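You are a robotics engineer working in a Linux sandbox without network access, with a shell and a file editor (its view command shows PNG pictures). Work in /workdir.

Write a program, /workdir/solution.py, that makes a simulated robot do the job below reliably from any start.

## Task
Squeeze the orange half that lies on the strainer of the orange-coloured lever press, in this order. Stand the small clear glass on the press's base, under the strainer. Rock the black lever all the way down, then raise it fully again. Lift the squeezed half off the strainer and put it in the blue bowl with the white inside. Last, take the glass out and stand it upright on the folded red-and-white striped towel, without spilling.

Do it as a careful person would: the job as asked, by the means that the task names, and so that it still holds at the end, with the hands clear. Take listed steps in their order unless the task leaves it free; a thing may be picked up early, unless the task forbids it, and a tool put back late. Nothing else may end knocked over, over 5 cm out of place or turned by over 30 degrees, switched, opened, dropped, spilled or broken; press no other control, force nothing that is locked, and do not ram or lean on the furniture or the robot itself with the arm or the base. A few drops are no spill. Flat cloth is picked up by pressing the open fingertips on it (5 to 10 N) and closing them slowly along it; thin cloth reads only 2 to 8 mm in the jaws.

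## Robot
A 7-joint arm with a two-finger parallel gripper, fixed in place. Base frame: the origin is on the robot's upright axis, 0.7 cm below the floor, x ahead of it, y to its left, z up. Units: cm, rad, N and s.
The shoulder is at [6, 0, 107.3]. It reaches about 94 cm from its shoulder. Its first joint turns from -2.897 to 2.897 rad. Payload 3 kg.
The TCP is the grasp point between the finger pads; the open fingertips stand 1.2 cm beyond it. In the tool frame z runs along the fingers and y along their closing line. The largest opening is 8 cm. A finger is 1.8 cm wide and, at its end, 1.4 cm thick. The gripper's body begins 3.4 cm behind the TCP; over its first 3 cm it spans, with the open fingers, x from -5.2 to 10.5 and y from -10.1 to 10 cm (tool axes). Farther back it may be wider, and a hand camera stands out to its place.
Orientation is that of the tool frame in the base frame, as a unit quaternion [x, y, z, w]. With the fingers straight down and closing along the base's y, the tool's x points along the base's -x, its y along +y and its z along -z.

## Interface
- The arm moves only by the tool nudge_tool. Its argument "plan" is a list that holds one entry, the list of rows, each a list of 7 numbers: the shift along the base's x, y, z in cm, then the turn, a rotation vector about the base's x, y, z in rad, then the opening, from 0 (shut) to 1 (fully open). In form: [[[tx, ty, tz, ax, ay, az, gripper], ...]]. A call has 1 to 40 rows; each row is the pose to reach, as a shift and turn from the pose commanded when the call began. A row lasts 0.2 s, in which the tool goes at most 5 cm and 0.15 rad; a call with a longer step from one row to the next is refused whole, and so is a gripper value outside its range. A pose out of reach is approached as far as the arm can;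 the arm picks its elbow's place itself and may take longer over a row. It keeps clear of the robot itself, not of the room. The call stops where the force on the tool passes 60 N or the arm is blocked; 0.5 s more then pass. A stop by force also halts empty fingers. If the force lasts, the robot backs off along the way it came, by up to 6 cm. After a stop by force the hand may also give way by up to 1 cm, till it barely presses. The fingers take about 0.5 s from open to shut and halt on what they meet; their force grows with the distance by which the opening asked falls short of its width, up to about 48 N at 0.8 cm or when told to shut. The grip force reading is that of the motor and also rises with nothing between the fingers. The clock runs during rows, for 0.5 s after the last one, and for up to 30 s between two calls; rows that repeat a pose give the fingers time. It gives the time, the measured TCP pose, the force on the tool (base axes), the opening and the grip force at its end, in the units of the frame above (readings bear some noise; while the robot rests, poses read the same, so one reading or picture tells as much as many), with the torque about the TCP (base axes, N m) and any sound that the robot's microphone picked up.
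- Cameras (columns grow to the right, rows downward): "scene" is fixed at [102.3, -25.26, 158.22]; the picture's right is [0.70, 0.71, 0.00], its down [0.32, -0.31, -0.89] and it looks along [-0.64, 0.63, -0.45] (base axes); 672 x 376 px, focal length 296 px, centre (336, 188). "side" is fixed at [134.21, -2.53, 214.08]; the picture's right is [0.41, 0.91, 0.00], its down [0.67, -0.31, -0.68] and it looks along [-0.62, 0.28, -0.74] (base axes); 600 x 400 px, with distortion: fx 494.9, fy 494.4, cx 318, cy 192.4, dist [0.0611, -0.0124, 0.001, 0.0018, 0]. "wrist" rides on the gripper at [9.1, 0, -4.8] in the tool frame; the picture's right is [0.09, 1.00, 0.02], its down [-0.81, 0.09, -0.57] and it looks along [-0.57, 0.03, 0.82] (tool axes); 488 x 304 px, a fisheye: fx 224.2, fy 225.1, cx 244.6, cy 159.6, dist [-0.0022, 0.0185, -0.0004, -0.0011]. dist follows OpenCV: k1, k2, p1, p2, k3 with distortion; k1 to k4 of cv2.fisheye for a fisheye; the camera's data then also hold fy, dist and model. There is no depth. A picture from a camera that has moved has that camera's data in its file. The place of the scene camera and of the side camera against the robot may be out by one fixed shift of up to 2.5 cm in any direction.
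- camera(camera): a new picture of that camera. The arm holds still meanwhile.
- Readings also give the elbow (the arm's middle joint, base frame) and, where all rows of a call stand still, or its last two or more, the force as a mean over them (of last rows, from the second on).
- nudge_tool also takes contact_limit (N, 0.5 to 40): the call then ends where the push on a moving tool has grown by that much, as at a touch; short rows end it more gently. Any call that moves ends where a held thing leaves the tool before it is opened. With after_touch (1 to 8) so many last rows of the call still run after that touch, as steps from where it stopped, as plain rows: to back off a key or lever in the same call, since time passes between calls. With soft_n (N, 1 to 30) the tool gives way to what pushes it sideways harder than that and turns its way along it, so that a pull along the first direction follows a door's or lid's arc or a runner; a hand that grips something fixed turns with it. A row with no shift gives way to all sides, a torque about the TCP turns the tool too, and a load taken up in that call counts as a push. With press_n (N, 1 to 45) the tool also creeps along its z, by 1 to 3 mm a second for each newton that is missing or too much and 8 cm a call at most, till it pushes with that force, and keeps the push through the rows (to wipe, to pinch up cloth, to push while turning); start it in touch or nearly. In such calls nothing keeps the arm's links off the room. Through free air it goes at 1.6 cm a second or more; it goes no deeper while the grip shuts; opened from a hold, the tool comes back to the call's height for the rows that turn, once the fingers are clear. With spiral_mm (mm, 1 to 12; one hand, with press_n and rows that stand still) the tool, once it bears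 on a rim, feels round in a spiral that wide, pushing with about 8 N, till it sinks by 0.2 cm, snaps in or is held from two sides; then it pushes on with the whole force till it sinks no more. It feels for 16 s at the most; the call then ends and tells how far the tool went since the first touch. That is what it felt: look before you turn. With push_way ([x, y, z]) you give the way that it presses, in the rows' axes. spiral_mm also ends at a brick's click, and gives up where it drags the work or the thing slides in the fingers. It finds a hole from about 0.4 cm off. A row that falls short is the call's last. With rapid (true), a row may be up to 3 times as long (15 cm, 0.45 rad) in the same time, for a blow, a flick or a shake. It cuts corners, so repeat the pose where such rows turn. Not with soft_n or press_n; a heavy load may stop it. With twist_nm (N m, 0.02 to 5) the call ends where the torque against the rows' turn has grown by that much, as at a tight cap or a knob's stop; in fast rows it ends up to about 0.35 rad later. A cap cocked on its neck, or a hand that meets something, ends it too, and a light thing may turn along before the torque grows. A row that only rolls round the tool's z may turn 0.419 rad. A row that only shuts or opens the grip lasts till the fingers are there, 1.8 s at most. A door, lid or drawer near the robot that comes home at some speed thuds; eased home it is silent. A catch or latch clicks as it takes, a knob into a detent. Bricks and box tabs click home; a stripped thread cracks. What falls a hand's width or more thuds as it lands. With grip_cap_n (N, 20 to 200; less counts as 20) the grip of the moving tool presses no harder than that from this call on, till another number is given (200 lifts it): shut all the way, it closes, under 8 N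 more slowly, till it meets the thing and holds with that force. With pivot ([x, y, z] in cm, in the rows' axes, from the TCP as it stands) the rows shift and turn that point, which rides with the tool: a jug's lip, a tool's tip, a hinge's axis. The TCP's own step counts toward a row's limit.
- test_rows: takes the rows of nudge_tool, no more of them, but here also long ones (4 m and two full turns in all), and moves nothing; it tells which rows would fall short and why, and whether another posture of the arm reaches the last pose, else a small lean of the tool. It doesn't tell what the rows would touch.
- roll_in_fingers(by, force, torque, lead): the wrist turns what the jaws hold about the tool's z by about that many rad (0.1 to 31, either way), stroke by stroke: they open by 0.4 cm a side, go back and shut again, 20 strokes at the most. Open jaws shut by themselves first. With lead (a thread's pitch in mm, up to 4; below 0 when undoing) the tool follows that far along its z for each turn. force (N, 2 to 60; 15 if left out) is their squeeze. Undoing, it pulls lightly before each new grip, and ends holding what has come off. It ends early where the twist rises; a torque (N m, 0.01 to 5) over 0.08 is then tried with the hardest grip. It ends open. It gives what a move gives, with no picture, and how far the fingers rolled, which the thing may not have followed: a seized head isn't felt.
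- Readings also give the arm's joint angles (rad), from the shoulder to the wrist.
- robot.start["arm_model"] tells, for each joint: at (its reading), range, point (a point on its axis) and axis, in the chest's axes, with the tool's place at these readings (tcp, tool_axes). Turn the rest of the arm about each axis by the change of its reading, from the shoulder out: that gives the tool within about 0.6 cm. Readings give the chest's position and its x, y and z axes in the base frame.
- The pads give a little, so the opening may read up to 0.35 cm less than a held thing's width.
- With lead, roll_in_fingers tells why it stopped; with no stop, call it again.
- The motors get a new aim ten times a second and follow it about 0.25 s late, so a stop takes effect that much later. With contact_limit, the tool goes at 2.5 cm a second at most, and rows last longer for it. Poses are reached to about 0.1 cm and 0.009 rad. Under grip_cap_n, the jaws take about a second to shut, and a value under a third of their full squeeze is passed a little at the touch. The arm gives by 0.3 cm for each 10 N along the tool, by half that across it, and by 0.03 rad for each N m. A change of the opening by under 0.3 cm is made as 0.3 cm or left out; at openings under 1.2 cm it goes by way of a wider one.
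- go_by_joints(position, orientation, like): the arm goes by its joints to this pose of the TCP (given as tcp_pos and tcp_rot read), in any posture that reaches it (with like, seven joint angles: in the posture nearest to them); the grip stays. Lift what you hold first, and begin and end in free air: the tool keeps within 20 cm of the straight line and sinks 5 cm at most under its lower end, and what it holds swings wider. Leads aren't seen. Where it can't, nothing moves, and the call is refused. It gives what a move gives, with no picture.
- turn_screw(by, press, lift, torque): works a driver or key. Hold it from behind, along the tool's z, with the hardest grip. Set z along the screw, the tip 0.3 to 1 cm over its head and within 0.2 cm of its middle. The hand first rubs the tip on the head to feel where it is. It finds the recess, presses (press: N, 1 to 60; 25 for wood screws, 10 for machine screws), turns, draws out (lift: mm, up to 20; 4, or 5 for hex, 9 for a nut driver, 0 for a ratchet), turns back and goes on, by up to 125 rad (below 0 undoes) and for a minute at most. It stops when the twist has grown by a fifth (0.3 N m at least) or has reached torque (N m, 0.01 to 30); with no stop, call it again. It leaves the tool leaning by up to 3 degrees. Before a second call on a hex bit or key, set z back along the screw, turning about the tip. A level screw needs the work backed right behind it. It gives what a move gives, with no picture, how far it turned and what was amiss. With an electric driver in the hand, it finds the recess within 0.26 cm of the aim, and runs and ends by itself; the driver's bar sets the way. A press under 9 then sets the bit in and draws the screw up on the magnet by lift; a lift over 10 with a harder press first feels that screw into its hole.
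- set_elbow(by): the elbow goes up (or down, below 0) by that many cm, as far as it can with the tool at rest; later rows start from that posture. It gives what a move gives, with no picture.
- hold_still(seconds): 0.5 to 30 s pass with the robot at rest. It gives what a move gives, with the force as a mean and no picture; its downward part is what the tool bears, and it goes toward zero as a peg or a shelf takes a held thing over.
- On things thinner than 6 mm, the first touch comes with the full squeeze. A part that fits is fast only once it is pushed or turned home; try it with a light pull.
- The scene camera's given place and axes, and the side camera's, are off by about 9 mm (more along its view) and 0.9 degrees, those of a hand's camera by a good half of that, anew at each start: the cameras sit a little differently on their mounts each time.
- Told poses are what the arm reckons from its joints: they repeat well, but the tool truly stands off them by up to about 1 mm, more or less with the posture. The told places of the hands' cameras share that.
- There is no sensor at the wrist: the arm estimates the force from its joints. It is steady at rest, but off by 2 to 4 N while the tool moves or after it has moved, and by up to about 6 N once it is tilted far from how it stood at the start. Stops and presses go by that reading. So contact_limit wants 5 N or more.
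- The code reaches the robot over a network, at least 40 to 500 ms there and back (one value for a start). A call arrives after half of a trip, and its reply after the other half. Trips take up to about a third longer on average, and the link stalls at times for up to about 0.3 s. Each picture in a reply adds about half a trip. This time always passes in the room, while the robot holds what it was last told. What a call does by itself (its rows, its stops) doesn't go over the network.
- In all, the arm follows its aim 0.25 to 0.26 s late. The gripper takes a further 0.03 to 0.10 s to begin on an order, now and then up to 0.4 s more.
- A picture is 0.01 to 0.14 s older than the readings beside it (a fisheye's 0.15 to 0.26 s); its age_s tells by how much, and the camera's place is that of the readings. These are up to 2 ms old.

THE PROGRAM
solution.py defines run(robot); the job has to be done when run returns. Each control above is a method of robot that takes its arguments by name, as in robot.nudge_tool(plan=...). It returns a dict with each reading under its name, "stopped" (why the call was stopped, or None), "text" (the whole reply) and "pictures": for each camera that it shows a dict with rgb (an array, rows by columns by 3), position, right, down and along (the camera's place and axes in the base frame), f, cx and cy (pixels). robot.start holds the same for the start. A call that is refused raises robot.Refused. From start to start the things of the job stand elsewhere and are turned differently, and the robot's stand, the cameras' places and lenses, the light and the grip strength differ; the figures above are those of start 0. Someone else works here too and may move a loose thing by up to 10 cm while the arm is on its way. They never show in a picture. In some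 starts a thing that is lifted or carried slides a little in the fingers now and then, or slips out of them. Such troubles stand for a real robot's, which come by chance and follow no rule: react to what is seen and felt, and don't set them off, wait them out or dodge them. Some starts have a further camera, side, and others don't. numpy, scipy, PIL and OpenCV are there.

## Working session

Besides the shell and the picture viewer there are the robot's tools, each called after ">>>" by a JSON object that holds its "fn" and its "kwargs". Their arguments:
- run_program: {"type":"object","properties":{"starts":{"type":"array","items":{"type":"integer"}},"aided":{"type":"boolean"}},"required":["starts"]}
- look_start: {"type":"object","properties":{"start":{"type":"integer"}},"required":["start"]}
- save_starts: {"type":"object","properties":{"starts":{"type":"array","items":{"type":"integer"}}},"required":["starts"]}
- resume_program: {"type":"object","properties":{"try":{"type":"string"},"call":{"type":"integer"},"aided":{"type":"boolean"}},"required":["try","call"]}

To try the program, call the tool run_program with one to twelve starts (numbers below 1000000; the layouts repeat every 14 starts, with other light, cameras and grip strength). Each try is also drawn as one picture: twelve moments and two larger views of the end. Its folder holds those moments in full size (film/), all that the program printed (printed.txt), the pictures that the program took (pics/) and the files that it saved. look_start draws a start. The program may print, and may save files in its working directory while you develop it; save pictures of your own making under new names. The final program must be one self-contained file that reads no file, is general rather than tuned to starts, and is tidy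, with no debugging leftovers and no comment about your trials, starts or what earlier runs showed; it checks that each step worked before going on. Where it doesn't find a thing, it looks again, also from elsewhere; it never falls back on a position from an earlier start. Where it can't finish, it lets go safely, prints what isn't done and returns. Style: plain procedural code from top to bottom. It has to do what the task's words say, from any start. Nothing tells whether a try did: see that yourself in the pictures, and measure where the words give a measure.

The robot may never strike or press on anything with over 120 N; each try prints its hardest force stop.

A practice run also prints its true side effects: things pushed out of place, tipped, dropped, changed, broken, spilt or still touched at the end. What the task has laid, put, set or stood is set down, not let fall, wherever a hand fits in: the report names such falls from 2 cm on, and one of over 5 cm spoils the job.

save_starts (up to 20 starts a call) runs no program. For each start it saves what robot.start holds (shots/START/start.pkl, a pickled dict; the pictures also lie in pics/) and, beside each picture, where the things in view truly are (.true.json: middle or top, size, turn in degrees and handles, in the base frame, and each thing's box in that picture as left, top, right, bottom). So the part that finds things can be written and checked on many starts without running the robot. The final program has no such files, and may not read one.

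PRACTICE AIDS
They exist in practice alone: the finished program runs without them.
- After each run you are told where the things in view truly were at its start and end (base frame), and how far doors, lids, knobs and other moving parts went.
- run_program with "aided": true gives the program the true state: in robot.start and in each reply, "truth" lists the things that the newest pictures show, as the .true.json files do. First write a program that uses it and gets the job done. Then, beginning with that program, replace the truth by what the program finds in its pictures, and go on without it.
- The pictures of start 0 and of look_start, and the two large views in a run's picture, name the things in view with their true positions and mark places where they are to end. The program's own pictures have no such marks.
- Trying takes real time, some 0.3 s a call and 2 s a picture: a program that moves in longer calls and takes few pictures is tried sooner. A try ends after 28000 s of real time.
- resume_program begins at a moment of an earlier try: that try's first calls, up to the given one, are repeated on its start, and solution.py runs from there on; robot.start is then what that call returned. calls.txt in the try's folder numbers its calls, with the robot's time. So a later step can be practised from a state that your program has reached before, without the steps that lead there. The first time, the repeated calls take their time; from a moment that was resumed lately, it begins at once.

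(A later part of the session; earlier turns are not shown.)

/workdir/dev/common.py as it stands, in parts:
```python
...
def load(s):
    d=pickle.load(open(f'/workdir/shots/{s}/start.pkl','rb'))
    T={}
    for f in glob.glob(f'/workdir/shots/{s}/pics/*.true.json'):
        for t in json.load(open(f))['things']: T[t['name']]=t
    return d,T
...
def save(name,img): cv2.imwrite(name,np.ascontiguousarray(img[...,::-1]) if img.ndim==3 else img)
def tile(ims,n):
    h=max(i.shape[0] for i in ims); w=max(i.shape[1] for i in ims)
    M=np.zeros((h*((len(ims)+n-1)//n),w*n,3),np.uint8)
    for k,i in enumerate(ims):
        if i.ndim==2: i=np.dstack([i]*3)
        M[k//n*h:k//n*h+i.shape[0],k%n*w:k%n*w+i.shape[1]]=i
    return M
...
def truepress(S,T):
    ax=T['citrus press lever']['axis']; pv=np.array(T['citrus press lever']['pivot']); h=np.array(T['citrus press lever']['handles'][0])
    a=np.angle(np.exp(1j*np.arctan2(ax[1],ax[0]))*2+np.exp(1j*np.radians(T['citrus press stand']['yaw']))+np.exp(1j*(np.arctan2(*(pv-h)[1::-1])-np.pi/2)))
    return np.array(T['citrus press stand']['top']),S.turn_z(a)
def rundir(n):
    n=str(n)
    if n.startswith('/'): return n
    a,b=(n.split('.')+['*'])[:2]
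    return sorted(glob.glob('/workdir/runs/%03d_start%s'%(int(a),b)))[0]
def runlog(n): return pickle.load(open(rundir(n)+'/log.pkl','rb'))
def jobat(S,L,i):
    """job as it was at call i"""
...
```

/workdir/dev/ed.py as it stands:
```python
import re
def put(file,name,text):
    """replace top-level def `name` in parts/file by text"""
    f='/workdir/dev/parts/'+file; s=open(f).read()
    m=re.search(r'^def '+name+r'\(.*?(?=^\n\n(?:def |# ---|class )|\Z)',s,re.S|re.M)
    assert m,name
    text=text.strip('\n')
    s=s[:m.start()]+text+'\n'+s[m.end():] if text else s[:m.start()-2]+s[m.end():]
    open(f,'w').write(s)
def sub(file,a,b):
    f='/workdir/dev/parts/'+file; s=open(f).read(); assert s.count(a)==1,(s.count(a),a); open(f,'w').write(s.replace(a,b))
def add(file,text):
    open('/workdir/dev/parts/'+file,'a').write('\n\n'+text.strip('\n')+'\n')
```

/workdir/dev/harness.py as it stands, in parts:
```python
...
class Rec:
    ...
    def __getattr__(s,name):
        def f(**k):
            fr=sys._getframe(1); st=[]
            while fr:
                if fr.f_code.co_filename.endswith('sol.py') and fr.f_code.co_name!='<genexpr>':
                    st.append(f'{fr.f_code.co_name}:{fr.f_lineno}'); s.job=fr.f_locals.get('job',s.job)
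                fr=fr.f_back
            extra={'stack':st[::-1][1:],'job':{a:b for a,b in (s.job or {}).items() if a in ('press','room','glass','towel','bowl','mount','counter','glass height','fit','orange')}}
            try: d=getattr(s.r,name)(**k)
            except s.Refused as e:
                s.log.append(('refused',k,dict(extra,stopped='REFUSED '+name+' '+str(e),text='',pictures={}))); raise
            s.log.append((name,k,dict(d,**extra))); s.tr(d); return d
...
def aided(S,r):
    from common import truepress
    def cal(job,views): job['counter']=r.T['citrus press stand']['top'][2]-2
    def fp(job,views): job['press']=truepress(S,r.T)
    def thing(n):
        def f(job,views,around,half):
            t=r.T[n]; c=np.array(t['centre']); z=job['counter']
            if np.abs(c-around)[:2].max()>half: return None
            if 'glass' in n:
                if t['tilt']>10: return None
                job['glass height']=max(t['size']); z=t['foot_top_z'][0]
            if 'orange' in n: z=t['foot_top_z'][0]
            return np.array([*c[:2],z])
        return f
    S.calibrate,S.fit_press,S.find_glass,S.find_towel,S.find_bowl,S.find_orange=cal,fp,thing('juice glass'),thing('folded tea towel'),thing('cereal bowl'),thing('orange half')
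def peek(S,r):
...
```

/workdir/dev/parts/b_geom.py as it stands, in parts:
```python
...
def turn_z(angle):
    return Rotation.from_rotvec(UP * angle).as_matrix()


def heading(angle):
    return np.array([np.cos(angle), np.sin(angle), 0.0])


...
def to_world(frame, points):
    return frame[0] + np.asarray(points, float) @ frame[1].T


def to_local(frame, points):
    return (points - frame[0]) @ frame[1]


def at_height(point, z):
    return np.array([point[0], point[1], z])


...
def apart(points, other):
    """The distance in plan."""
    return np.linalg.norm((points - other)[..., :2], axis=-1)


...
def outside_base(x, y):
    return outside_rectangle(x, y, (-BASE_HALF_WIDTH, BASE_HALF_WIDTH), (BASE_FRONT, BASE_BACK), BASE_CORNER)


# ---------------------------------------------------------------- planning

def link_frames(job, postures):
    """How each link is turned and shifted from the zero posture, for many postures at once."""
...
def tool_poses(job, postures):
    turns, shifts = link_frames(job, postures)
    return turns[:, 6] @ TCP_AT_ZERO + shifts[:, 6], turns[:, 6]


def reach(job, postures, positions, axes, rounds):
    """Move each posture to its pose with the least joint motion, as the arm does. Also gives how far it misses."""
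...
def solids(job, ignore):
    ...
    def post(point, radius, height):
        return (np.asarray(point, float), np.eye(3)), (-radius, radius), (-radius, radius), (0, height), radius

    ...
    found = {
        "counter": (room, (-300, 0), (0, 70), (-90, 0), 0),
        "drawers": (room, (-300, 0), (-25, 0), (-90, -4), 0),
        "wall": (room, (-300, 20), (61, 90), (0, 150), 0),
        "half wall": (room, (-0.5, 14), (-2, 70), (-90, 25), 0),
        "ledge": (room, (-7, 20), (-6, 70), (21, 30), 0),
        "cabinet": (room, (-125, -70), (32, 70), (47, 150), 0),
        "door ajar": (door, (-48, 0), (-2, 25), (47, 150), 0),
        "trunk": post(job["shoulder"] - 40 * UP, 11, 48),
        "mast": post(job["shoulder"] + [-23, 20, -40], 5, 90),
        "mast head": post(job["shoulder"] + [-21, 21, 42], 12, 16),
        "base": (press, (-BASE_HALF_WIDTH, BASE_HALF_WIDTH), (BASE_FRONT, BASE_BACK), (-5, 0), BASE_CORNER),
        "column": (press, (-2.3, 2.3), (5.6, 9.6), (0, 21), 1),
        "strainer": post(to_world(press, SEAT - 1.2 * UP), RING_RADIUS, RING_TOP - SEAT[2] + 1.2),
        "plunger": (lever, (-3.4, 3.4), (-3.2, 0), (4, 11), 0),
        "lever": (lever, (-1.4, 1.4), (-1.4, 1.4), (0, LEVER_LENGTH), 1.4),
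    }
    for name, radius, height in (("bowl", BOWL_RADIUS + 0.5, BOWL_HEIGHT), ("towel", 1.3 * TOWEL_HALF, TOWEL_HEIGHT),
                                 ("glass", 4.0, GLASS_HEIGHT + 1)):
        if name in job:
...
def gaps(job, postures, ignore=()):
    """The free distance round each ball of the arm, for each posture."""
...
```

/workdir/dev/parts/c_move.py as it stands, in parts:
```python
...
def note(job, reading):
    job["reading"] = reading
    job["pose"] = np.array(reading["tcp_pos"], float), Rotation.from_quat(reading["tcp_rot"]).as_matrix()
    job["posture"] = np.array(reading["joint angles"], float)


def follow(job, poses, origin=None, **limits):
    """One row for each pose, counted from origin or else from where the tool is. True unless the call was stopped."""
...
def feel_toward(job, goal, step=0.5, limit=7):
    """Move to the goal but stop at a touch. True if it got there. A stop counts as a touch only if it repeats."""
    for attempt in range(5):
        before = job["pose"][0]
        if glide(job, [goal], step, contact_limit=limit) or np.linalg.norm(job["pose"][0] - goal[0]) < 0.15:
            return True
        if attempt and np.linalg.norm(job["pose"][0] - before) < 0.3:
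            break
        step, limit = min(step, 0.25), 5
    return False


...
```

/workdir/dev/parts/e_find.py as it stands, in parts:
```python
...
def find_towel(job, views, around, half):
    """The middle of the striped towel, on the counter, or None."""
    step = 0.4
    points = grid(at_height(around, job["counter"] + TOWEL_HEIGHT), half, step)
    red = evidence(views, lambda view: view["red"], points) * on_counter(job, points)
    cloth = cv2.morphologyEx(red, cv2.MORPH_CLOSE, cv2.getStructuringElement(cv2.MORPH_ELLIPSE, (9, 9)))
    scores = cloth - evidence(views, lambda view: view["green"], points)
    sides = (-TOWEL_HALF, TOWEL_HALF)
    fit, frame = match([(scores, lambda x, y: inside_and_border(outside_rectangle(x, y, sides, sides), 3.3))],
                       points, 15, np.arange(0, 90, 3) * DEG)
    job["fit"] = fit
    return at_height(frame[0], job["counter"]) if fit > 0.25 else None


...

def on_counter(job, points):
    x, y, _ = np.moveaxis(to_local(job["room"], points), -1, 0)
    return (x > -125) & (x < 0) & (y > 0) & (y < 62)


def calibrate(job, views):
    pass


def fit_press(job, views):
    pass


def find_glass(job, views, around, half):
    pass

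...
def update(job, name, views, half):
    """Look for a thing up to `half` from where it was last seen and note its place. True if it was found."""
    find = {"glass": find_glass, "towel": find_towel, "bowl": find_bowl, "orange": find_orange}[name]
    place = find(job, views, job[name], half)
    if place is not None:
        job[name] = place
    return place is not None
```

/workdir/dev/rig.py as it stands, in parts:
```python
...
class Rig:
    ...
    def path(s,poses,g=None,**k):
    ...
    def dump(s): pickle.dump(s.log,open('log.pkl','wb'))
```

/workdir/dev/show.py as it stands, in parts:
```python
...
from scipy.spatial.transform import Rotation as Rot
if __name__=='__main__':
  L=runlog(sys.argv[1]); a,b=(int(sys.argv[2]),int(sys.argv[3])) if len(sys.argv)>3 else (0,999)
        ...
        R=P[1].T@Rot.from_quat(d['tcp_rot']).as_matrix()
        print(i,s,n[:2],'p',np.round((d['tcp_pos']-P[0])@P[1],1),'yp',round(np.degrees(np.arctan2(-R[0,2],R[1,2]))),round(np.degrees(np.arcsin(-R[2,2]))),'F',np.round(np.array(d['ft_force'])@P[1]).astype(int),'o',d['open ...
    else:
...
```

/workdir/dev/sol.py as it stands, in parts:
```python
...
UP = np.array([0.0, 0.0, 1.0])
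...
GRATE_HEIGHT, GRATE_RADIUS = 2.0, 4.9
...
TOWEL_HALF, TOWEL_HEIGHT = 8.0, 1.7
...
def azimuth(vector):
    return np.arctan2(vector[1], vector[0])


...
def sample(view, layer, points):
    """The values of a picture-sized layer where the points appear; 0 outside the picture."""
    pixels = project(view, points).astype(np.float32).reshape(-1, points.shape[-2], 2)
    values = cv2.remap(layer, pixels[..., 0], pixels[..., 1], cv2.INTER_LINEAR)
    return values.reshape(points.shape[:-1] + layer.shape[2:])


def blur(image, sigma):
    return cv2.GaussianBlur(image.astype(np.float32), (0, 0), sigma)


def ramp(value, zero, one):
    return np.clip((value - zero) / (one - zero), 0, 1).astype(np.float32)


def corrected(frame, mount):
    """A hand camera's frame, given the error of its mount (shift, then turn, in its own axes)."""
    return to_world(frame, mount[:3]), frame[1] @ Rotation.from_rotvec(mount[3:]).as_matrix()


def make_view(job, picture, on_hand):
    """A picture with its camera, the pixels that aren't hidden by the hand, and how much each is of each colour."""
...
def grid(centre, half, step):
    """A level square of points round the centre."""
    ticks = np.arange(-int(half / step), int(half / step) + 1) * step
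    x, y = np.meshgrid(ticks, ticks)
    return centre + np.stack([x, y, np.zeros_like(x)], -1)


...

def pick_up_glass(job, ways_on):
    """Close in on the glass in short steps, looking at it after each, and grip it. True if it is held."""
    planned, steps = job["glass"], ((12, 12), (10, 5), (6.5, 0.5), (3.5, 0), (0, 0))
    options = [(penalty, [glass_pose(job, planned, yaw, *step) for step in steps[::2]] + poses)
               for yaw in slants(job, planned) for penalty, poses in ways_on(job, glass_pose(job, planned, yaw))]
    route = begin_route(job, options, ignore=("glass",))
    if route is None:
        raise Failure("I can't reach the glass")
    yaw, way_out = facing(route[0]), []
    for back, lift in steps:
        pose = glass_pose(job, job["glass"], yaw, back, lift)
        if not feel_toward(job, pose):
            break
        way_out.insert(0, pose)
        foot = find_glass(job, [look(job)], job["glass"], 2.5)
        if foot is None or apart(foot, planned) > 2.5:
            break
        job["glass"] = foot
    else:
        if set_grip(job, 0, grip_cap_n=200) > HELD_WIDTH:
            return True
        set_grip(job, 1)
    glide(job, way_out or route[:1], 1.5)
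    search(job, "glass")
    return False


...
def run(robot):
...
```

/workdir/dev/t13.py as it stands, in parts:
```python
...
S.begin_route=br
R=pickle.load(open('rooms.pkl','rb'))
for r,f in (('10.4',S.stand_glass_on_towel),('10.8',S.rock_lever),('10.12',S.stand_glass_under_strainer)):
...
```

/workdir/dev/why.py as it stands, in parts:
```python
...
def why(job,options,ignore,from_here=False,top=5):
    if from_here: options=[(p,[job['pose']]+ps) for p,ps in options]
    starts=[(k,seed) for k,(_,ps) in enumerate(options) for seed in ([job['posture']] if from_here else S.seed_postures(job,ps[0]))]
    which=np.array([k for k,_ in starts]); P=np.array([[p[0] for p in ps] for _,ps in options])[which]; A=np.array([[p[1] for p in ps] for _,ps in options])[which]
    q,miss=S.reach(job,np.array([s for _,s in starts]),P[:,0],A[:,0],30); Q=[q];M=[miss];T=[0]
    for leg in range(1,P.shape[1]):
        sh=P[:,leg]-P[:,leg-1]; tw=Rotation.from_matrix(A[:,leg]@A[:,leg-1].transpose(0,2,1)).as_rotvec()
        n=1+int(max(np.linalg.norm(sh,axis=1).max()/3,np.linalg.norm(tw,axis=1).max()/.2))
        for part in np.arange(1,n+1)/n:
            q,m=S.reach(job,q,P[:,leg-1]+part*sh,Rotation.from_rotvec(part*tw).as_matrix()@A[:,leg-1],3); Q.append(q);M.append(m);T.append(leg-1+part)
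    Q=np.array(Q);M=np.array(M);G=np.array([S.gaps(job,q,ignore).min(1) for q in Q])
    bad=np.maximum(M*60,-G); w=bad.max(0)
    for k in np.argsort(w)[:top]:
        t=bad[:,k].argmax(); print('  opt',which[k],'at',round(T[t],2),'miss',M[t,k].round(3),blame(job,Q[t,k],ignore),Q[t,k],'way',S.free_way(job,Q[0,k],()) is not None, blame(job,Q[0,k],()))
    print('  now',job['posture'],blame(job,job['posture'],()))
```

```bash
cd /workdir/dev; python3 - <<'EOF'
from ed import *
sub('b_geom.py','''        "trunk": post(job["shoulder"] - 40 * UP, 11, 48),
        "mast": post(job["shoulder"] + [-23, 20, -40], 5, 90),
        "mast head": post(job["shoulder"] + [-21, 21, 42], 12, 16),
''','''        "trunk": post(job["shoulder"] - 40 * UP, 8.5, 43),
        "mast": post(job["shoulder"] + [-24, 17, -40], 3.5, 90),
        "mast head": post(job["shoulder"] + [-20.5, 20, 45], 9, 9),
''')
put('b_geom.py','free_way','''
def free_way(job, goal):
    """Postures to pass through on the way to the goal posture, with room all along; or None."""
    def roomy(postures, margin):
        near = np.abs(postures - ends[:, None]).max(2, keepdims=True)
        return (gaps(job, postures) > np.minimum(margin, (end_gaps[:, None] - 0.3 + margin * near).min(0))).all(1)

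    def passable(froms, tos, margin):
        ways = np.linspace(*np.broadcast_arrays(froms, tos), 20)
        return roomy(ways.reshape(-1, 7), margin).reshape(20, -1).all(0)

    def length(froms, tos):
        return np.linalg.norm((tos - froms) * [1.5, 1.5, 1, 1, 0.6, 0.6, 0.4], axis=-1)

    start = job["posture"]
    ends = np.array([start, goal])
    end_gaps = gaps(job, ends)
    if passable(start, ends[1:], 4)[0]:
        return [goal]
    chance = np.random.default_rng(0)
    for spread, margin in ((0.25, 4), (0.5, 4), (0.4, 3), (0.7, 2), (0.4, 1)):
        vias = np.clip(np.linspace(start, goal, 300) + chance.normal(0, spread, (300, 7)), job["low"], job["high"])
        vias = vias[roomy(vias, margin)]
        firsts, seconds = (vias[passable(end, vias, margin)] for end in ends)
        total = length(start, firsts)[:, None] + length(firsts[:, None], seconds) + length(seconds, goal)
        a, b = np.unravel_index(np.argsort(total, axis=None)[:400], total.shape)
        good = np.flatnonzero(passable(firsts[a], seconds[b], margin))
        if len(good):
            return [firsts[a[good[0]]], seconds[b[good[0]]], goal]
    return None
''')
put('c_move.py','travel','''
def travel(job, posture):
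    """Take the empty hand through free air to another posture. True if it got there."""
    robot = job["robot"]
    way = free_way(job, posture)
    for goal in way or []:
        count = int(np.abs(goal - job["posture"]).max() / 0.9 + 0.95)
        stops = np.linspace(job["posture"], goal, count + 1)[1:]
        for like, position, axes in zip(stops, *tool_poses(job, stops)):
            try:
                note(job, robot.go_by_joints(position=position.tolist(), like=like.tolist(),
                                             orientation=Rotation.from_matrix(axes).as_quat().tolist()))
            except robot.Refused:
                follow(job, list(zip(*tool_poses(job, np.linspace(job["posture"], like, 36)))))
            if job["reading"]["stopped"]:
                return False
    return way is not None
''')
EOF
./build.sh
cat > fake.py <<'EOF'
"""kinematic dry run of the whole program with true perception; python3 fake.py mode seeds.."""
from why import *
import sys,io,contextlib,time
ROOMS=pickle.load(open('rooms.pkl','rb'))
class Fake:
    class Refused(Exception): pass
    def __init__(s,n,mode):
        s.rng=np.random.default_rng(n); d,T=load(n%56); s.start=d; s.mode=mode; s.calls=0; s.notes=[]
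        s.press=truepress(S,T); s.counter=s.press[0][2]-2; u,v,a=np.array(ROOMS[n%14])+s.rng.normal(0,[1.5,1,1]); R=s.press[1]@S.turn_z(-np.radians(a)); s.room=(s.press[0]-R@[u,v,2],R)
        g=lambda k:np.array([*T[k]['centre'][:2],s.counter])
        s.at={'glass':g('juice glass'),'towel':g('folded tea towel'),'bowl':g('cereal bowl'),'orange':S.to_world(s.press,S.SEAT)}; s.H=T['juice glass']['size'][2]
        s.job=jobat(S,[(0,0,d)],0); s.q=s.job['posture']; s.open=8.; s.held=None; s.grips=0; s.fired=False
        if mode in s.at and mode!='orange': s.move(mode)
    def free(s,name,p,onbase=False):
        r={'glass':3.5,'towel':9,'bowl':7.5,'orange':3.6}; u,v,_=S.to_local(s.room,p); x,y,_=S.to_local(s.press,p)
        if u>-r[name]-3 or v<r[name]+1 or v>61-r[name]: return False
        if onbase: return S.outside_base(x,y)<-1.5 and np.hypot(x,y-7.8)>7
        return S.outside_base(x,y)>r[name] and all(S.apart(p,s.at[o])>r[name]+r[o] for o in ('glass','towel','bowl') if o!=name)
    def move(s,name,onbase=False):
        for _ in range(200):
            p=s.at[name]+s.rng.uniform(5,10)*S.heading(s.rng.uniform(0,7))
            if s.free(name,p,onbase): s.at[name]=p; s.notes.append(S.to_local(s.press,p)[:2].round()); return
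    def reply(s,stopped=None):
        p,R=S.tool_poses(s.job,s.q[None]); s.calls+=1; s.p,s.R=p[0],R[0]
        if s.held in s.at: s.at[s.held]=s.p+(s.R@s.off if s.held=='glass' else -2.2*S.UP)
        return {'tcp_pos':p[0],'tcp_rot':Rotation.from_matrix(R[0]).as_quat(),'joint angles':s.q,'opening':s.open,'stopped':stopped,'ft_force':[0,0,0],'text':''}
    def hold_still(s,**k): return s.reply()
    def go_by_joints(s,position,orientation,like): s.q=np.array(like); return s.reply()
    def nudge_tool(s,plan,**k):
        s.reply(); s.calls-=1; p0,R0=s.p,s.R
        for row in plan[0]:
            assert len(plan[0])<=40
            p=p0+row[:3]; R=Rotation.from_rotvec(row[3:6]).as_matrix()@R0
            if s.held=='lever': p[2]=max(p[2],s.press[0][2]+19.3)
            if s.held=='glass' and (p+R@s.off)[2]<s.ground(p+R@s.off)-.05 and 'contact_limit' in k: return s.reply('touch')
            q,m=S.reach(s.job,s.q[None],p[None],R[None],4); s.q=q[0]
            if m[0]>.02: s.notes.append('SHORT'); return s.reply('short')
        s.reply(); s.calls-=1
        if row[6]==0 and not s.held:
            s.open=0
            if S.apart(s.p,s.at['glass'])<1.5 and s.p[2]<s.at['glass'][2]+s.H: s.held='glass'; s.open=6.3; s.off=(s.at['glass']-s.p)@s.R; s.grips+=1
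            elif np.linalg.norm(s.p-s.at['orange']-2*S.UP)<2: s.held='orange'; s.open=6.2
            elif s.p[2]>s.counter+35: s.held='lever'; s.open=2.6
        elif row[6]>0:
            if s.held in s.at: s.at[s.held][2]=s.ground(s.at[s.held])
            s.held=None; s.open=8*row[6]
        if not s.fired:
            if s.mode=='base' and s.grips==1 and S.apart(s.at['orange'],s.at['bowl'])<4 and S.apart(s.p,s.at['glass'])<8: s.fired=True; s.move('glass',True)
            if s.mode=='orange' and s.held=='orange' and S.apart(s.p,s.press[0])>9:
                for _ in range(500):
                    p=S.at_height(s.p+s.rng.uniform()*(s.at['bowl']-s.p)+s.rng.normal(0,3,3),s.counter)
                    if s.free('orange',p) or (s.free('orange',p,True) and S.apart(p,s.press[0])>7.5): break
                p[2]=s.ground(p); s.at['orange']=p; s.held=None; s.open=0; s.fired=True; s.notes.append(S.to_local(s.press,p)[:2].round()); return s.reply('lost')
        return s.reply()
    def ground(s,p):
        x,y,_=S.to_local(s.press,p); return s.counter+(2 if S.outside_base(x,y)<0 else 1.7 if S.apart(p,s.at['towel'])<8 else 0)
def patch(r):
    def first(job): job.update(press=r.press,room=r.room,eye=r.job['eye'],counter=r.counter)
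    def thing(n):
        def f(job,views,around,half,*a):
            if n=='glass': job['glass height']=r.H
            return r.at[n].copy() if np.abs(r.at[n]-around)[:2].max()<=half else None
        return f
    S.first_look=first; S.look=lambda *a:{'a':1}; S.find_press=lambda *a:r.press; S.find_room=lambda *a:r.room; S.calibrate=lambda *a:True; S.fit_press=lambda *a:r.press
    for n in r.at: setattr(S,'find_'+n,thing(n))
    for n in ('measure_glass','press_stayed','lever_is_up'): setattr(S,n,lambda *a:True)
BR,OR=S.begin_route,S.onward_route
def dry(n,mode,verbose=False):
    r=Fake(n,mode); patch(r); out=io.StringIO(); t=time.process_time(); last=[]
    def br(job,options,ignore=(),*a,**k):
        x=BR(job,options,ignore,*a,**k)
        if x is None:
            if sys._getframe(1).f_code.co_name=='look_at': r.notes.append('nolook')
            else: last[:]=[dict(job),options,ignore,False]
        return x
    def o(job,options,target):
        last[:]=[dict(job),options,(target,),True]; return OR(job,options,target)
    S.begin_route,S.onward_route=br,o
    with contextlib.redirect_stdout(out): S.run(r)
    ok=out.getvalue().startswith('Done')
    if not ok or verbose or any(isinstance(x,str) for x in r.notes): print(mode,n,'L',n%14,out.getvalue().split('. Not')[0].strip(),out.getvalue().count(','),*r.notes[:5],r.calls,'cpu',round(time.process_time()-t),flush=True)
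    if not ok and last: why(*last,top=1)
    return ok
if __name__=='__main__':
    a,b=int(sys.argv[2]),int(sys.argv[3])
    for m in sys.argv[1].split(','): print(m,sum(dry(n,m,b-a==1) for n in range(a,b)),'of',b-a,flush=True)
EOF
export OMP_NUM_THREADS=1 OPENBLAS_NUM_THREADS=1; time (python3 fake.py none 0 21 > /tmp/a.txt 2>&1 & python3 fake.py none 21 42 > /tmp/b.txt 2>&1; wait); cat /tmp/a.txt /tmp/b.txt
```

```text
none 21 of 21
none 21 of 21
real	2m49.319s
user	5m7.997s
sys	0m3.592s
```

```bash
cd /workdir/dev; export OMP_NUM_THREADS=1 OPENBLAS_NUM_THREADS=1; mkdir -p /tmp/f1; cp *.py rooms.pkl /tmp/f1; cd /tmp/f1; nohup python3 fake.py glass,base,towel,bowl,orange 0 56 > /tmp/a.txt 2>&1 &
cd /workdir/dev; cat > t15.py <<'EOF'
from common import *
ims=[]
for s in (1,2,3,4,6,7,9,10,11,13):
    L=runlog(f'10.{s}'); c=[i for i,(n,k,d) in enumerate(L) if n=='camera']
    ims+=[L[c[j]][2]['pictures']['wrist']['rgb'] for j in (5,7,9)]
save('z.png',tile(ims[:15],3)); save('z2.png',tile(ims[15:],3))
EOF
python3 t15.py
```

```text
(no output)
```

View /workdir/dev/z.png

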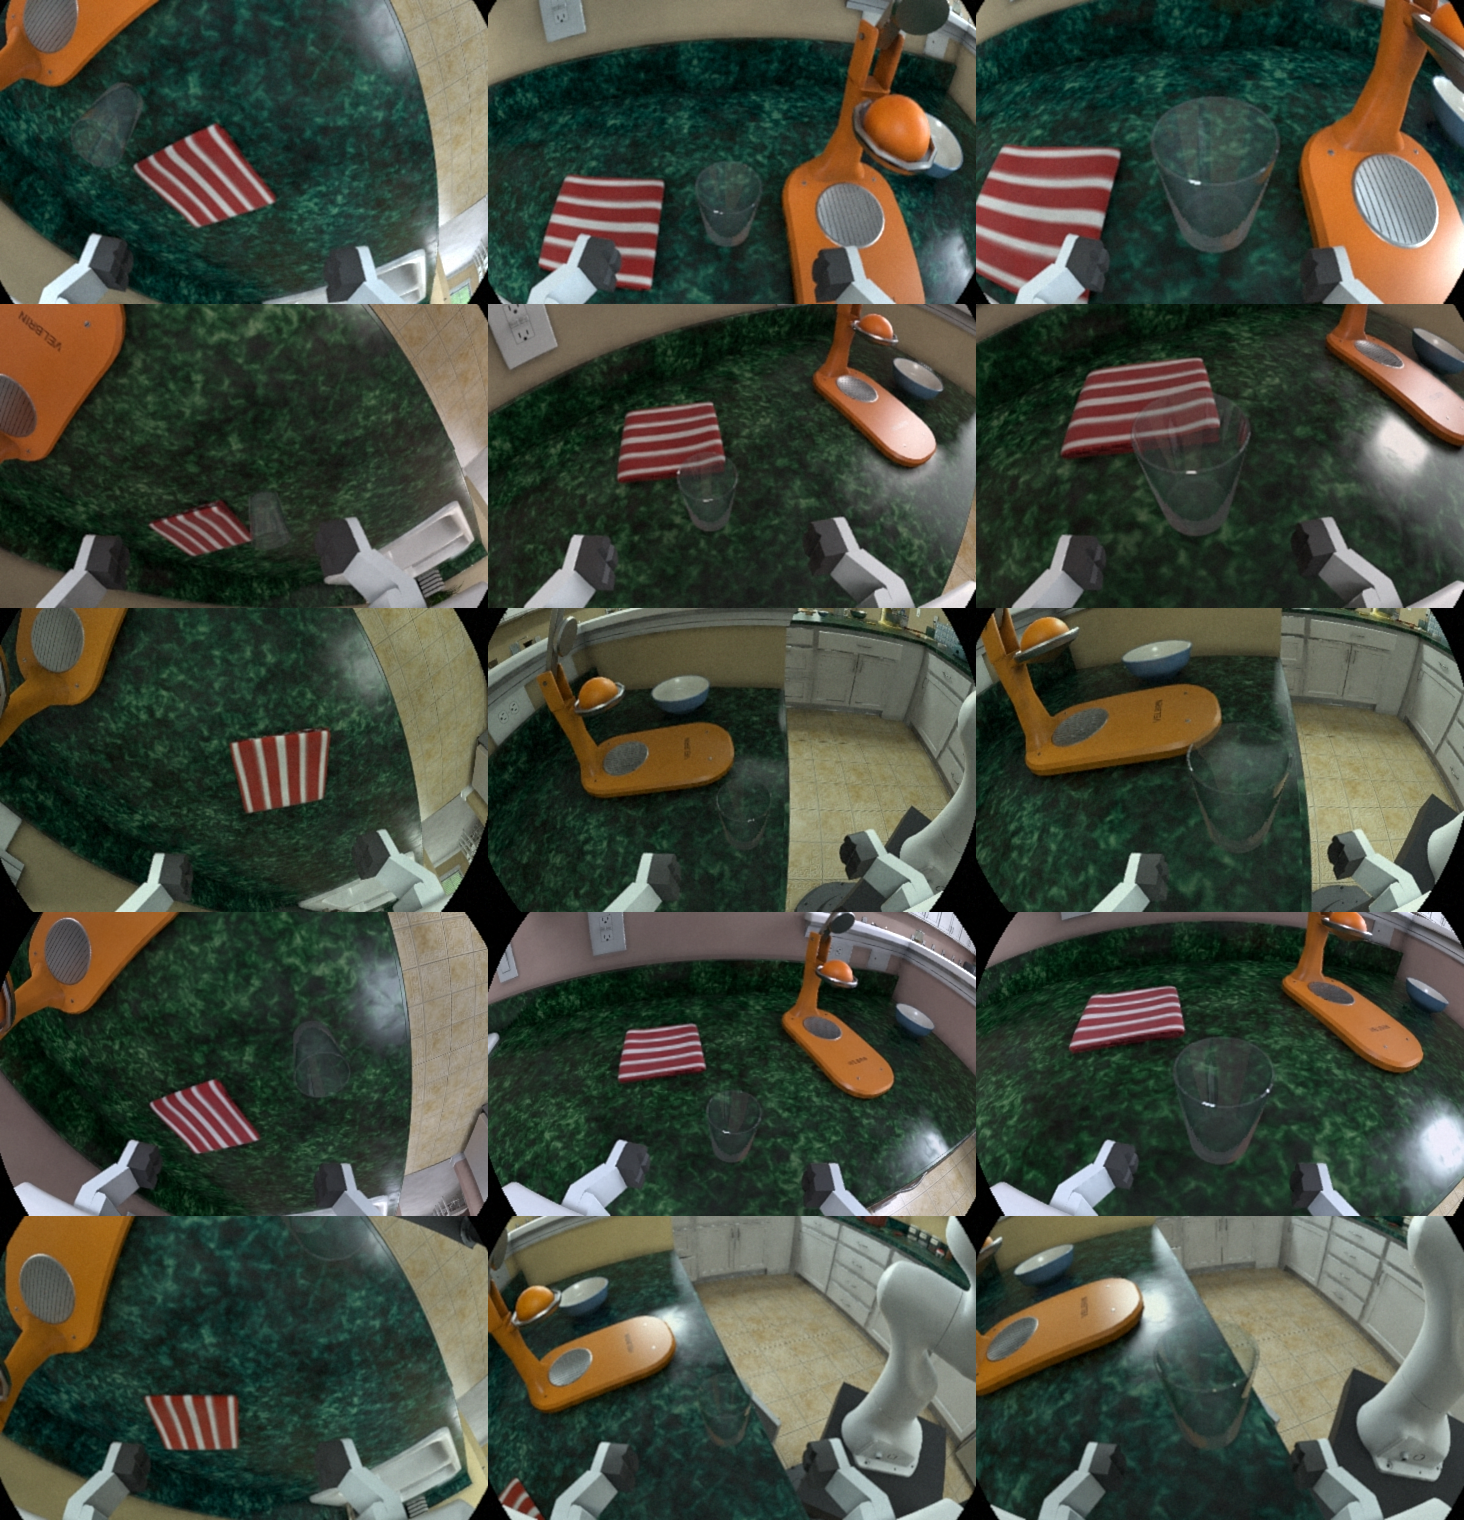

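View /workdir/dev/z2.png

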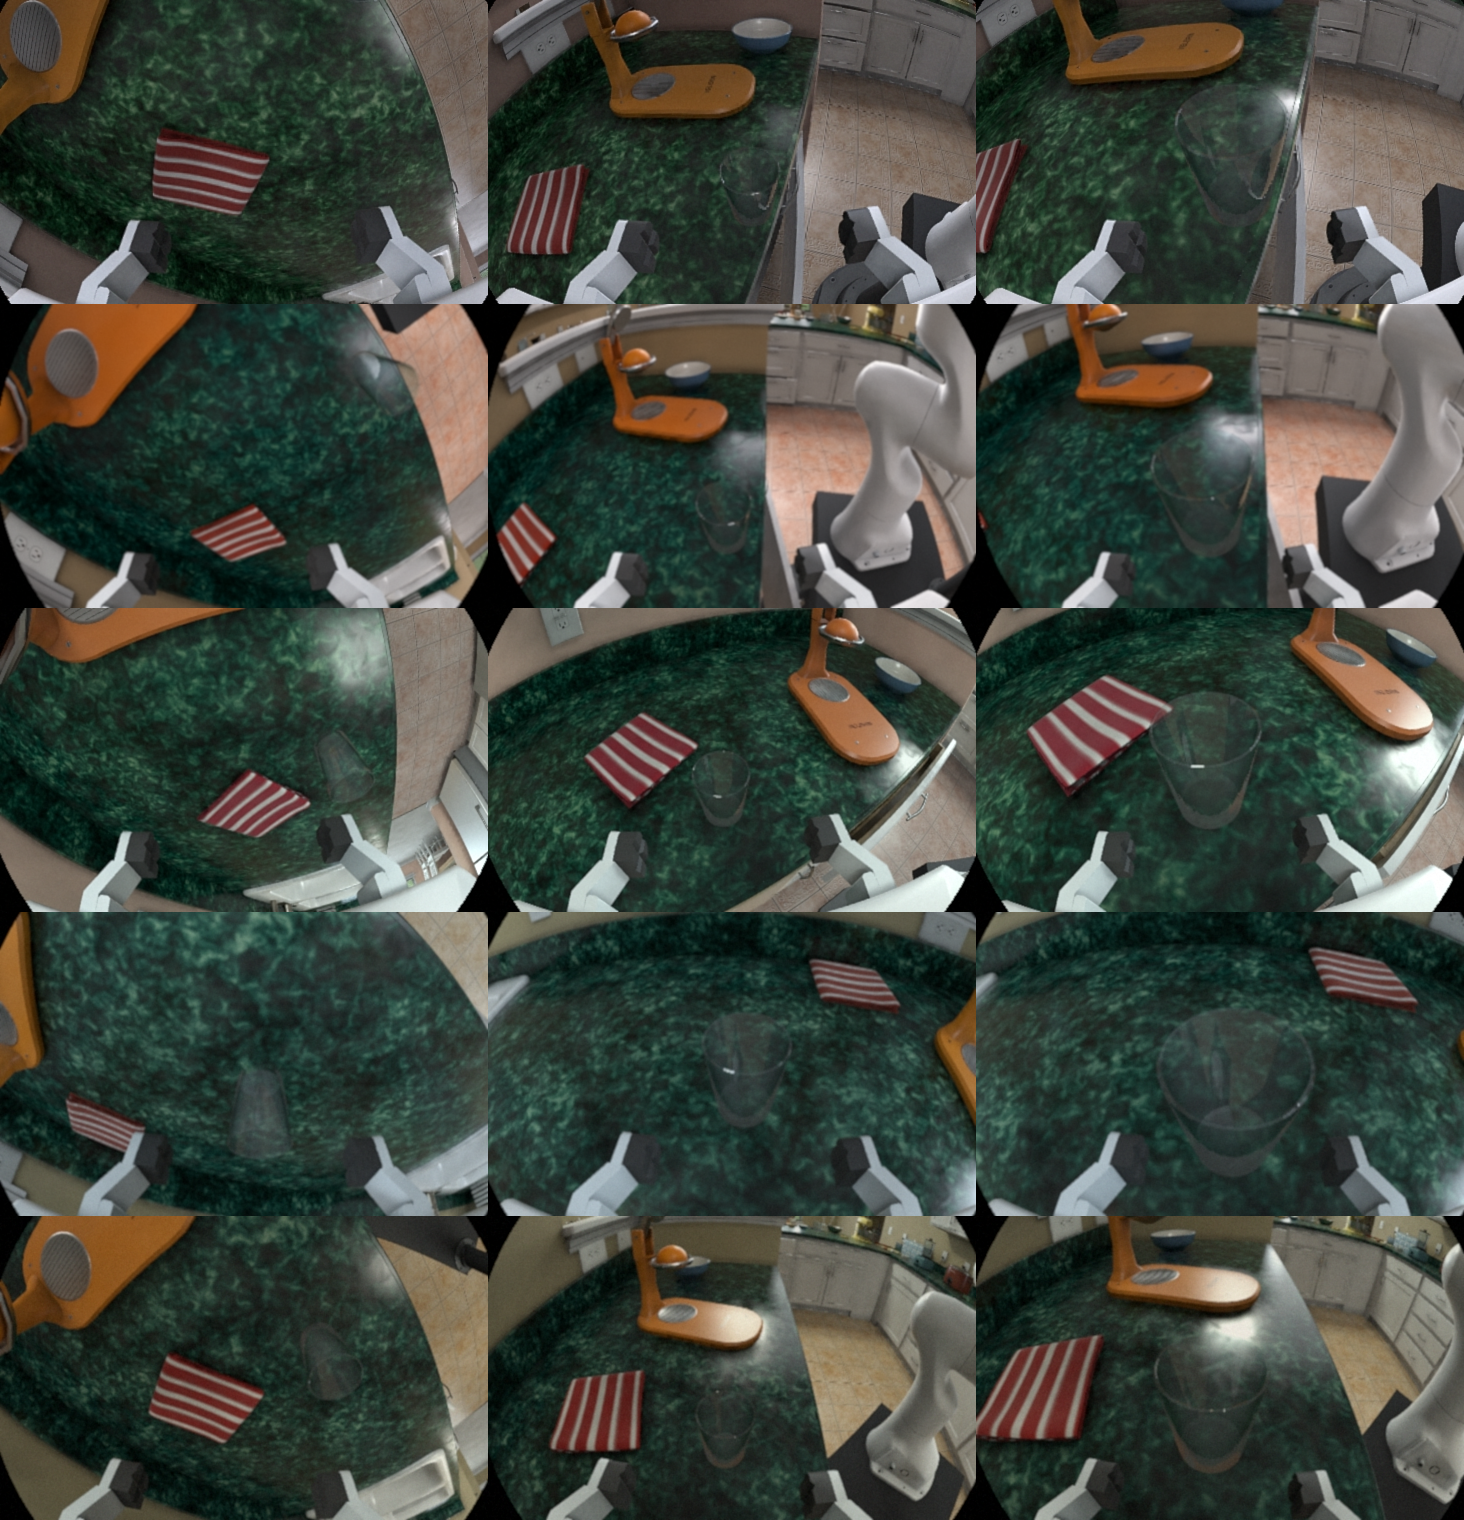

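```bash
cd /workdir/dev; export OMP_NUM_THREADS=1 OPENBLAS_NUM_THREADS=1; python3 - <<'EOF'
from ed import *
put('e_find.py','calibrate','')
put('e_find.py','on_counter','')
sub('b_geom.py','''

# ---------------------------------------------------------------- planning''','''

def on_counter(job, points):
    x, y, _ = np.moveaxis(to_local(job["room"], points), -1, 0)
    return (x > -125) & (x < 3) & (y > -1) & (y < 62)


def onto_ground(job, points):
    """The points set down on what lies under them: the counter, the press's base or the towel."""
    x, y, _ = np.moveaxis(to_local(job["press"], points), -1, 0)
    rise = np.maximum(GRATE_HEIGHT * (outside_base(x, y) < 0), TOWEL_HEIGHT * (apart(points, job["towel"]) < TOWEL_HALF))
    return points + (job["counter"] + rise - points[..., 2])[..., None] * UP


# ---------------------------------------------------------------- planning''')
add('d_cam.py','''
def grain_matches(job, views, leeway):
    """Spots of the stone's grain that two views share. Gives for each the two views' numbers and their rays to it."""
    step, patch = 0.2, 18
    wide = patch + int(leeway / step)
    points = grid(at_height(to_world(job["room"], [-55, 30, 0]), job["counter"]), 64, step)
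    maps, usable = [], []
    for view in views:
        green = np.log(view["rgb"][..., 1] + 10)
        flat = sample(view, green, points)
        maps.append(blur(flat, 1) - blur(flat, 5))
        steep = apart(points, view["frame"][0]) < 1.8 * (view["frame"][0][2] - job["counter"])
        stone = sample(view, ramp(blur(view["green"], 3), 0.1, 0.3) * view["open"], points) * steep
        usable.append(cv2.blur(stone * on_counter(job, points), (2 * patch, 2 * patch)) > 0.95)
    numbers, rays = [], []
    for row, column in itertools.product(range(wide, len(points) - wide, 2 * patch), repeat=2):
        for a, b in itertools.combinations([k for k in range(len(views)) if usable[k][row, column]], 2):
            likeness = cv2.matchTemplate(maps[b][row - wide:row + wide, column - wide:column + wide],
                                         maps[a][row - patch:row + patch, column - patch:column + patch],
                                         cv2.TM_CCOEFF_NORMED)
            if likeness.max() > 0.55:
                y, x = np.subtract(ndimage.center_of_mass(ramp(likeness / likeness.max(), 0.8, 1)), wide - patch) * step
                numbers.append((a, b))
                rays.append((to_local(views[a]["frame"], points[row, column]),
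                             to_local(views[b]["frame"], points[row, column] + [x, y, 0])))
    return np.array(numbers), np.array(rays)


def calibrate(job, views):
    """Measure the counter's height and the error of the wrist camera's mount, and correct the views. True if it fits."""
    def misfit(values):
        frames = [corrected(view["told"], values[:6]) for view in views]
        eyes = np.array([frame[0] for frame in frames])[numbers]
        lines = np.einsum("nkab,nkb->nka", np.array([frame[1] for frame in frames])[numbers], rays)
        spots = eyes + lines * (values[6] - eyes[..., 2:]) / lines[..., 2:]
        return np.r_[(spots[:, 0, :2] - spots[:, 1, :2]).ravel(), 0.2 * values[:3], 10 * values[3:6]]

    for leeway in (4.5, 1.2):
        numbers, rays = grain_matches(job, views, leeway)
        if len(rays) < 20:
            return False
        fit = optimize.least_squares(misfit, np.r_[job["mount"], job["counter"]], loss="soft_l1", f_scale=0.1, x_scale="jac")
        job["mount"], job["counter"] = fit.x[:6], fit.x[6]
        for view in views:
            view["frame"] = corrected(view["told"], job["mount"])
    job["fit"] = len(rays), np.median(np.abs(fit.fun)), np.percentile(np.abs(fit.fun), 95)
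    return np.median(np.abs(fit.fun)) < 0.15
''')
EOF
./build.sh; cat >> common.py <<'EOF'
def wristviews(S,L,job,sel=None):
    """views of a log with .i .T (truth then) .stack"""
    V=[];T={}
    for i,(n,k,d) in enumerate(L):
        if 'tcp_pos' in d: S.note(job,d)
        for t in d.get('truth') or []: T[t['name']]=t
        if n=='camera' and 'wrist' in d['pictures']:
            st=' '.join(x.split(':')[0] for x in d['stack'])
            if sel and not sel(i,st): continue
            v=S.make_view(job,d['pictures']['wrist'],True); v.update(i=i,T=dict(T),stack=st,tcp=job['pose'],opening=job['reading']['opening']); V.append(v)
    return V
EOF
cat > t16.py <<'EOF'
from common import *
import sol as S,time
for r in '9.0 9.5 9.8 10.1 10.2 10.3 10.4 10.6 10.7 10.9 10.10 10.11 10.13'.split():
    L=runlog(r); out=[]
    for sel in (range(7),range(8),[0,1,2,3,4,5,6,7,8,9,10,11,12,13,14,15,16,17,18,19,20,21,22,23]):
        job=jobat(S,L,30); job['counter']=91.5; V=wristviews(S,L,job); T=V[-1]['T']; t=time.time()
        S.calibrate(job,[V[i] for i in sel]); out.append(np.r_[job['mount'][:3],np.degrees(job['mount'][3:]),job['counter']-T['folded tea towel']['foot_top_z'][0]])
        if len(sel)==8: f=np.array(job['fit']),round(time.time()-t,1)
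    print(r,out[2],'d8',out[1]-out[2],'d7 z',round(out[0][6]-out[2][6],2),*f)
EOF
python3 t16.py
```

```text
9.0 [-0.56  0.25 -0.36  0.3   0.32  0.13  0.14] d8 [ 0.01  0.01 -0.03 -0.01  0.    0.    0.02] d7 z -0.02 [263.     0.02   0.11] 1.9
9.5 [ 0.61 -0.05 -0.24 -0.45 -0.23 -0.19  0.1 ] d8 [-0.    0.01 -0.01  0.   -0.01 -0.01 -0.01] d7 z 0.14 [574.     0.03   0.09] 2.5
9.8 [ 0.5   0.08 -0.53  0.06 -0.35  0.06  0.1 ] d8 [ 0.   -0.01  0.02 -0.01 -0.    0.01 -0.04] d7 z -0.03 [298.     0.03   0.09] 2.0
10.1 [ 0.39 -0.56 -0.19 -0.14 -0.31 -0.72  0.21] d8 [ 0.07 -0.02  0.04 -0.01 -0.04 -0.01 -0.01] d7 z -0.07 [314.     0.04   0.14] 2.4
10.2 [-0.04 -0.22  0.63 -0.03  0.11 -0.23  0.08] d8 [-0.03 -0.03  0.1  -0.04  0.04  0.02 -0.05] d7 z 0.19 [257.     0.02   0.08] 2.1
10.3 [-0.67 -0.09 -0.11 -0.03  0.12 -0.6   0.11] d8 [ 0.   -0.01 -0.06 -0.01  0.01 -0.04  0.04] d7 z -0.13 [447.     0.03   0.14] 2.3
10.4 [-0.21 -0.35 -0.89  0.04 -0.19  0.09  0.06] d8 [ 0.05  0.02  0.01  0.02 -0.05  0.01 -0.03] d7 z -0.2 [505.     0.03   0.13] 2.2
10.6 [ 0.03 -0.13 -0.74 -0.02 -0.24 -0.26  0.33] d8 [ 0.   -0.06  0.1  -0.01  0.    0.01 -0.1 ] d7 z 0.19 [262.     0.04   0.16] 1.9
10.7 [ 0.    0.23 -0.08 -0.39 -0.08  0.02  0.05] d8 [ 0.01 -0.02  0.03 -0.02 -0.   -0.02 -0.02] d7 z -0.08 [246.     0.02   0.1 ] 2.1
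10.9 [ 0.27 -0.42 -0.91  0.07  0.05 -0.29  0.14] d8 [ 0.02 -0.04  0.02 -0.03 -0.01 -0.01 -0.02] d7 z 0.1 [465.     0.02   0.1 ] 2.7
10.10 [ 0.3  -0.15 -0.23 -0.07 -0.14 -0.02  0.11] d8 [ 0.01 -0.04 -0.01 -0.04  0.01 -0.01  0.01] d7 z -0.04 [365.     0.03   0.13] 2.5
10.11 [-0.21 -0.29  0.09 -0.31 -0.25  0.3   0.18] d8 [-0.02 -0.01 -0.06  0.02 -0.01  0.01 -0.02] d7 z -0.02 [391.     0.02   0.11] 2.2
10.13 [ 0.27 -0.34  0.24 -0.02 -0.66 -0.03  0.13] d8 [ 0.   -0.    0.06  0.   -0.01  0.06 -0.02] d7 z -0.17 [317.     0.04   0.15] 1.8
```

```bash
cd /workdir/dev; export OMP_NUM_THREADS=1 OPENBLAS_NUM_THREADS=1; cat >> common.py <<'EOF'
import os
def dataset(S,r):
    """calibrated job and all wrist views of a run"""
    L=runlog(r); n=max(i for i,x in enumerate(L) if i and any(s.startswith('survey') for s in x[2]['stack'])); job=jobat(S,L,min(n+1,len(L)-1)); f=rundir(r)+'/cal.pkl'
    if not os.path.exists(f):
        V=wristviews(S,L,job); S.calibrate(job,V[:14]); pickle.dump((job['mount'],job['counter']),open(f,'wb'))
    job['mount'],job['counter']=pickle.load(open(f,'rb'))
    job['press']=S.at_height(job['press'][0],job['counter']+2),job['press'][1]
    return job,wristviews(S,L,job)
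RUNS='9.0 9.5 9.8 10.1 10.2 10.3 10.4 10.6 10.7 10.9 10.10 10.11 10.13'.split()
EOF
cat > t17.py <<'EOF'
from common import *
import sol as S
acc=0;n=0; G={}
def addg(k,im): G.setdefault(k,[]).append(im)
for r in RUNS:
    job,V=dataset(S,r); P=job['press']
    X,Y=np.meshgrid(np.arange(-12,12,.05),np.arange(13,-25,-.05)); pts=S.to_world(P,np.stack([X,Y,0*X],-1))
    for v in V[:4]:
        w=S.sample(v,v['open'],pts); acc=acc+S.sample(v,v['rgb'],pts)*w[...,None]; n=n+w
    pk=[v for v in V if 'pick_up_glass' in v['stack'] and 'under' in v['stack']]
    for k,v in enumerate(pk[:5]):
        if k in(1,3): continue
        t=v['T']['juice glass']; H=t['size'][2]; c=np.array([*t['centre'][:2],job['counter']]); e=v['frame'][0]
        a=S.azimuth(c-e); side=S.heading(a-np.pi/2); fw=S.heading(a)
        X,Z=np.meshgrid(np.arange(-.55,.55,.004),np.arange(1.25,-.27,-.004)); rr=.28+(.365-.28)*Z
        im=np.log(v['rgb']+8)
        if k==2: addg('front',S.sample(v,im,c+H*(X[...,None]*side+Z[...,None]*S.UP-np.sqrt(np.maximum(rr**2-X**2,0))[...,None]*fw)))
        X,Y=np.meshgrid(np.arange(-.55,.55,.004),np.arange(.55,-.97,-.004))
        addg(f'top{k}',S.sample(v,im,c+H*(X[...,None]*side+Y[...,None]*fw+S.UP)))
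        if k<3: addg(f'bot{k}',S.sample(v,im,c+H*(X[...,None]*side+(Y[...,None]+.42)*fw)))
im=(acc/n[...,None]).astype(np.uint8); X,Y=np.meshgrid(np.arange(-12,12,.05),np.arange(13,-25,-.05))
im[np.abs(S.outside_base(X,Y))<.03]=(0,255,255); im[np.abs(np.hypot(X,Y)-4.9)<.03]=(0,255,255)
ims=[]
for k in sorted(G):
    m=np.median(G[k],0); m=m-np.median(m,(0,1)); m=np.clip(110+m*260,0,255).astype(np.uint8)
    if 'top' in k: [cv2.circle(m,(int(137.5+.365/.004*np.cos(a)),int(137.5+.365/.004*np.sin(a))),1,(255,255,0),-1) for a in np.arange(0,6.28,.5236)]
    if 'bot' in k: [cv2.circle(m,(int(137.5+.28/.004*np.cos(a)),int(242.5+.28/.004*np.sin(a))),1,(255,255,0),-1) for a in np.arange(0,6.28,.5236)]
    cv2.putText(m,k,(5,20),0,.6,(255,255,0),1); ims.append(m)
save('z.png',np.hstack([im,tile(ims,3)[:760]]))
EOF
python3 t17.py; cat /tmp/a.txt
```

```text
(no output)
```

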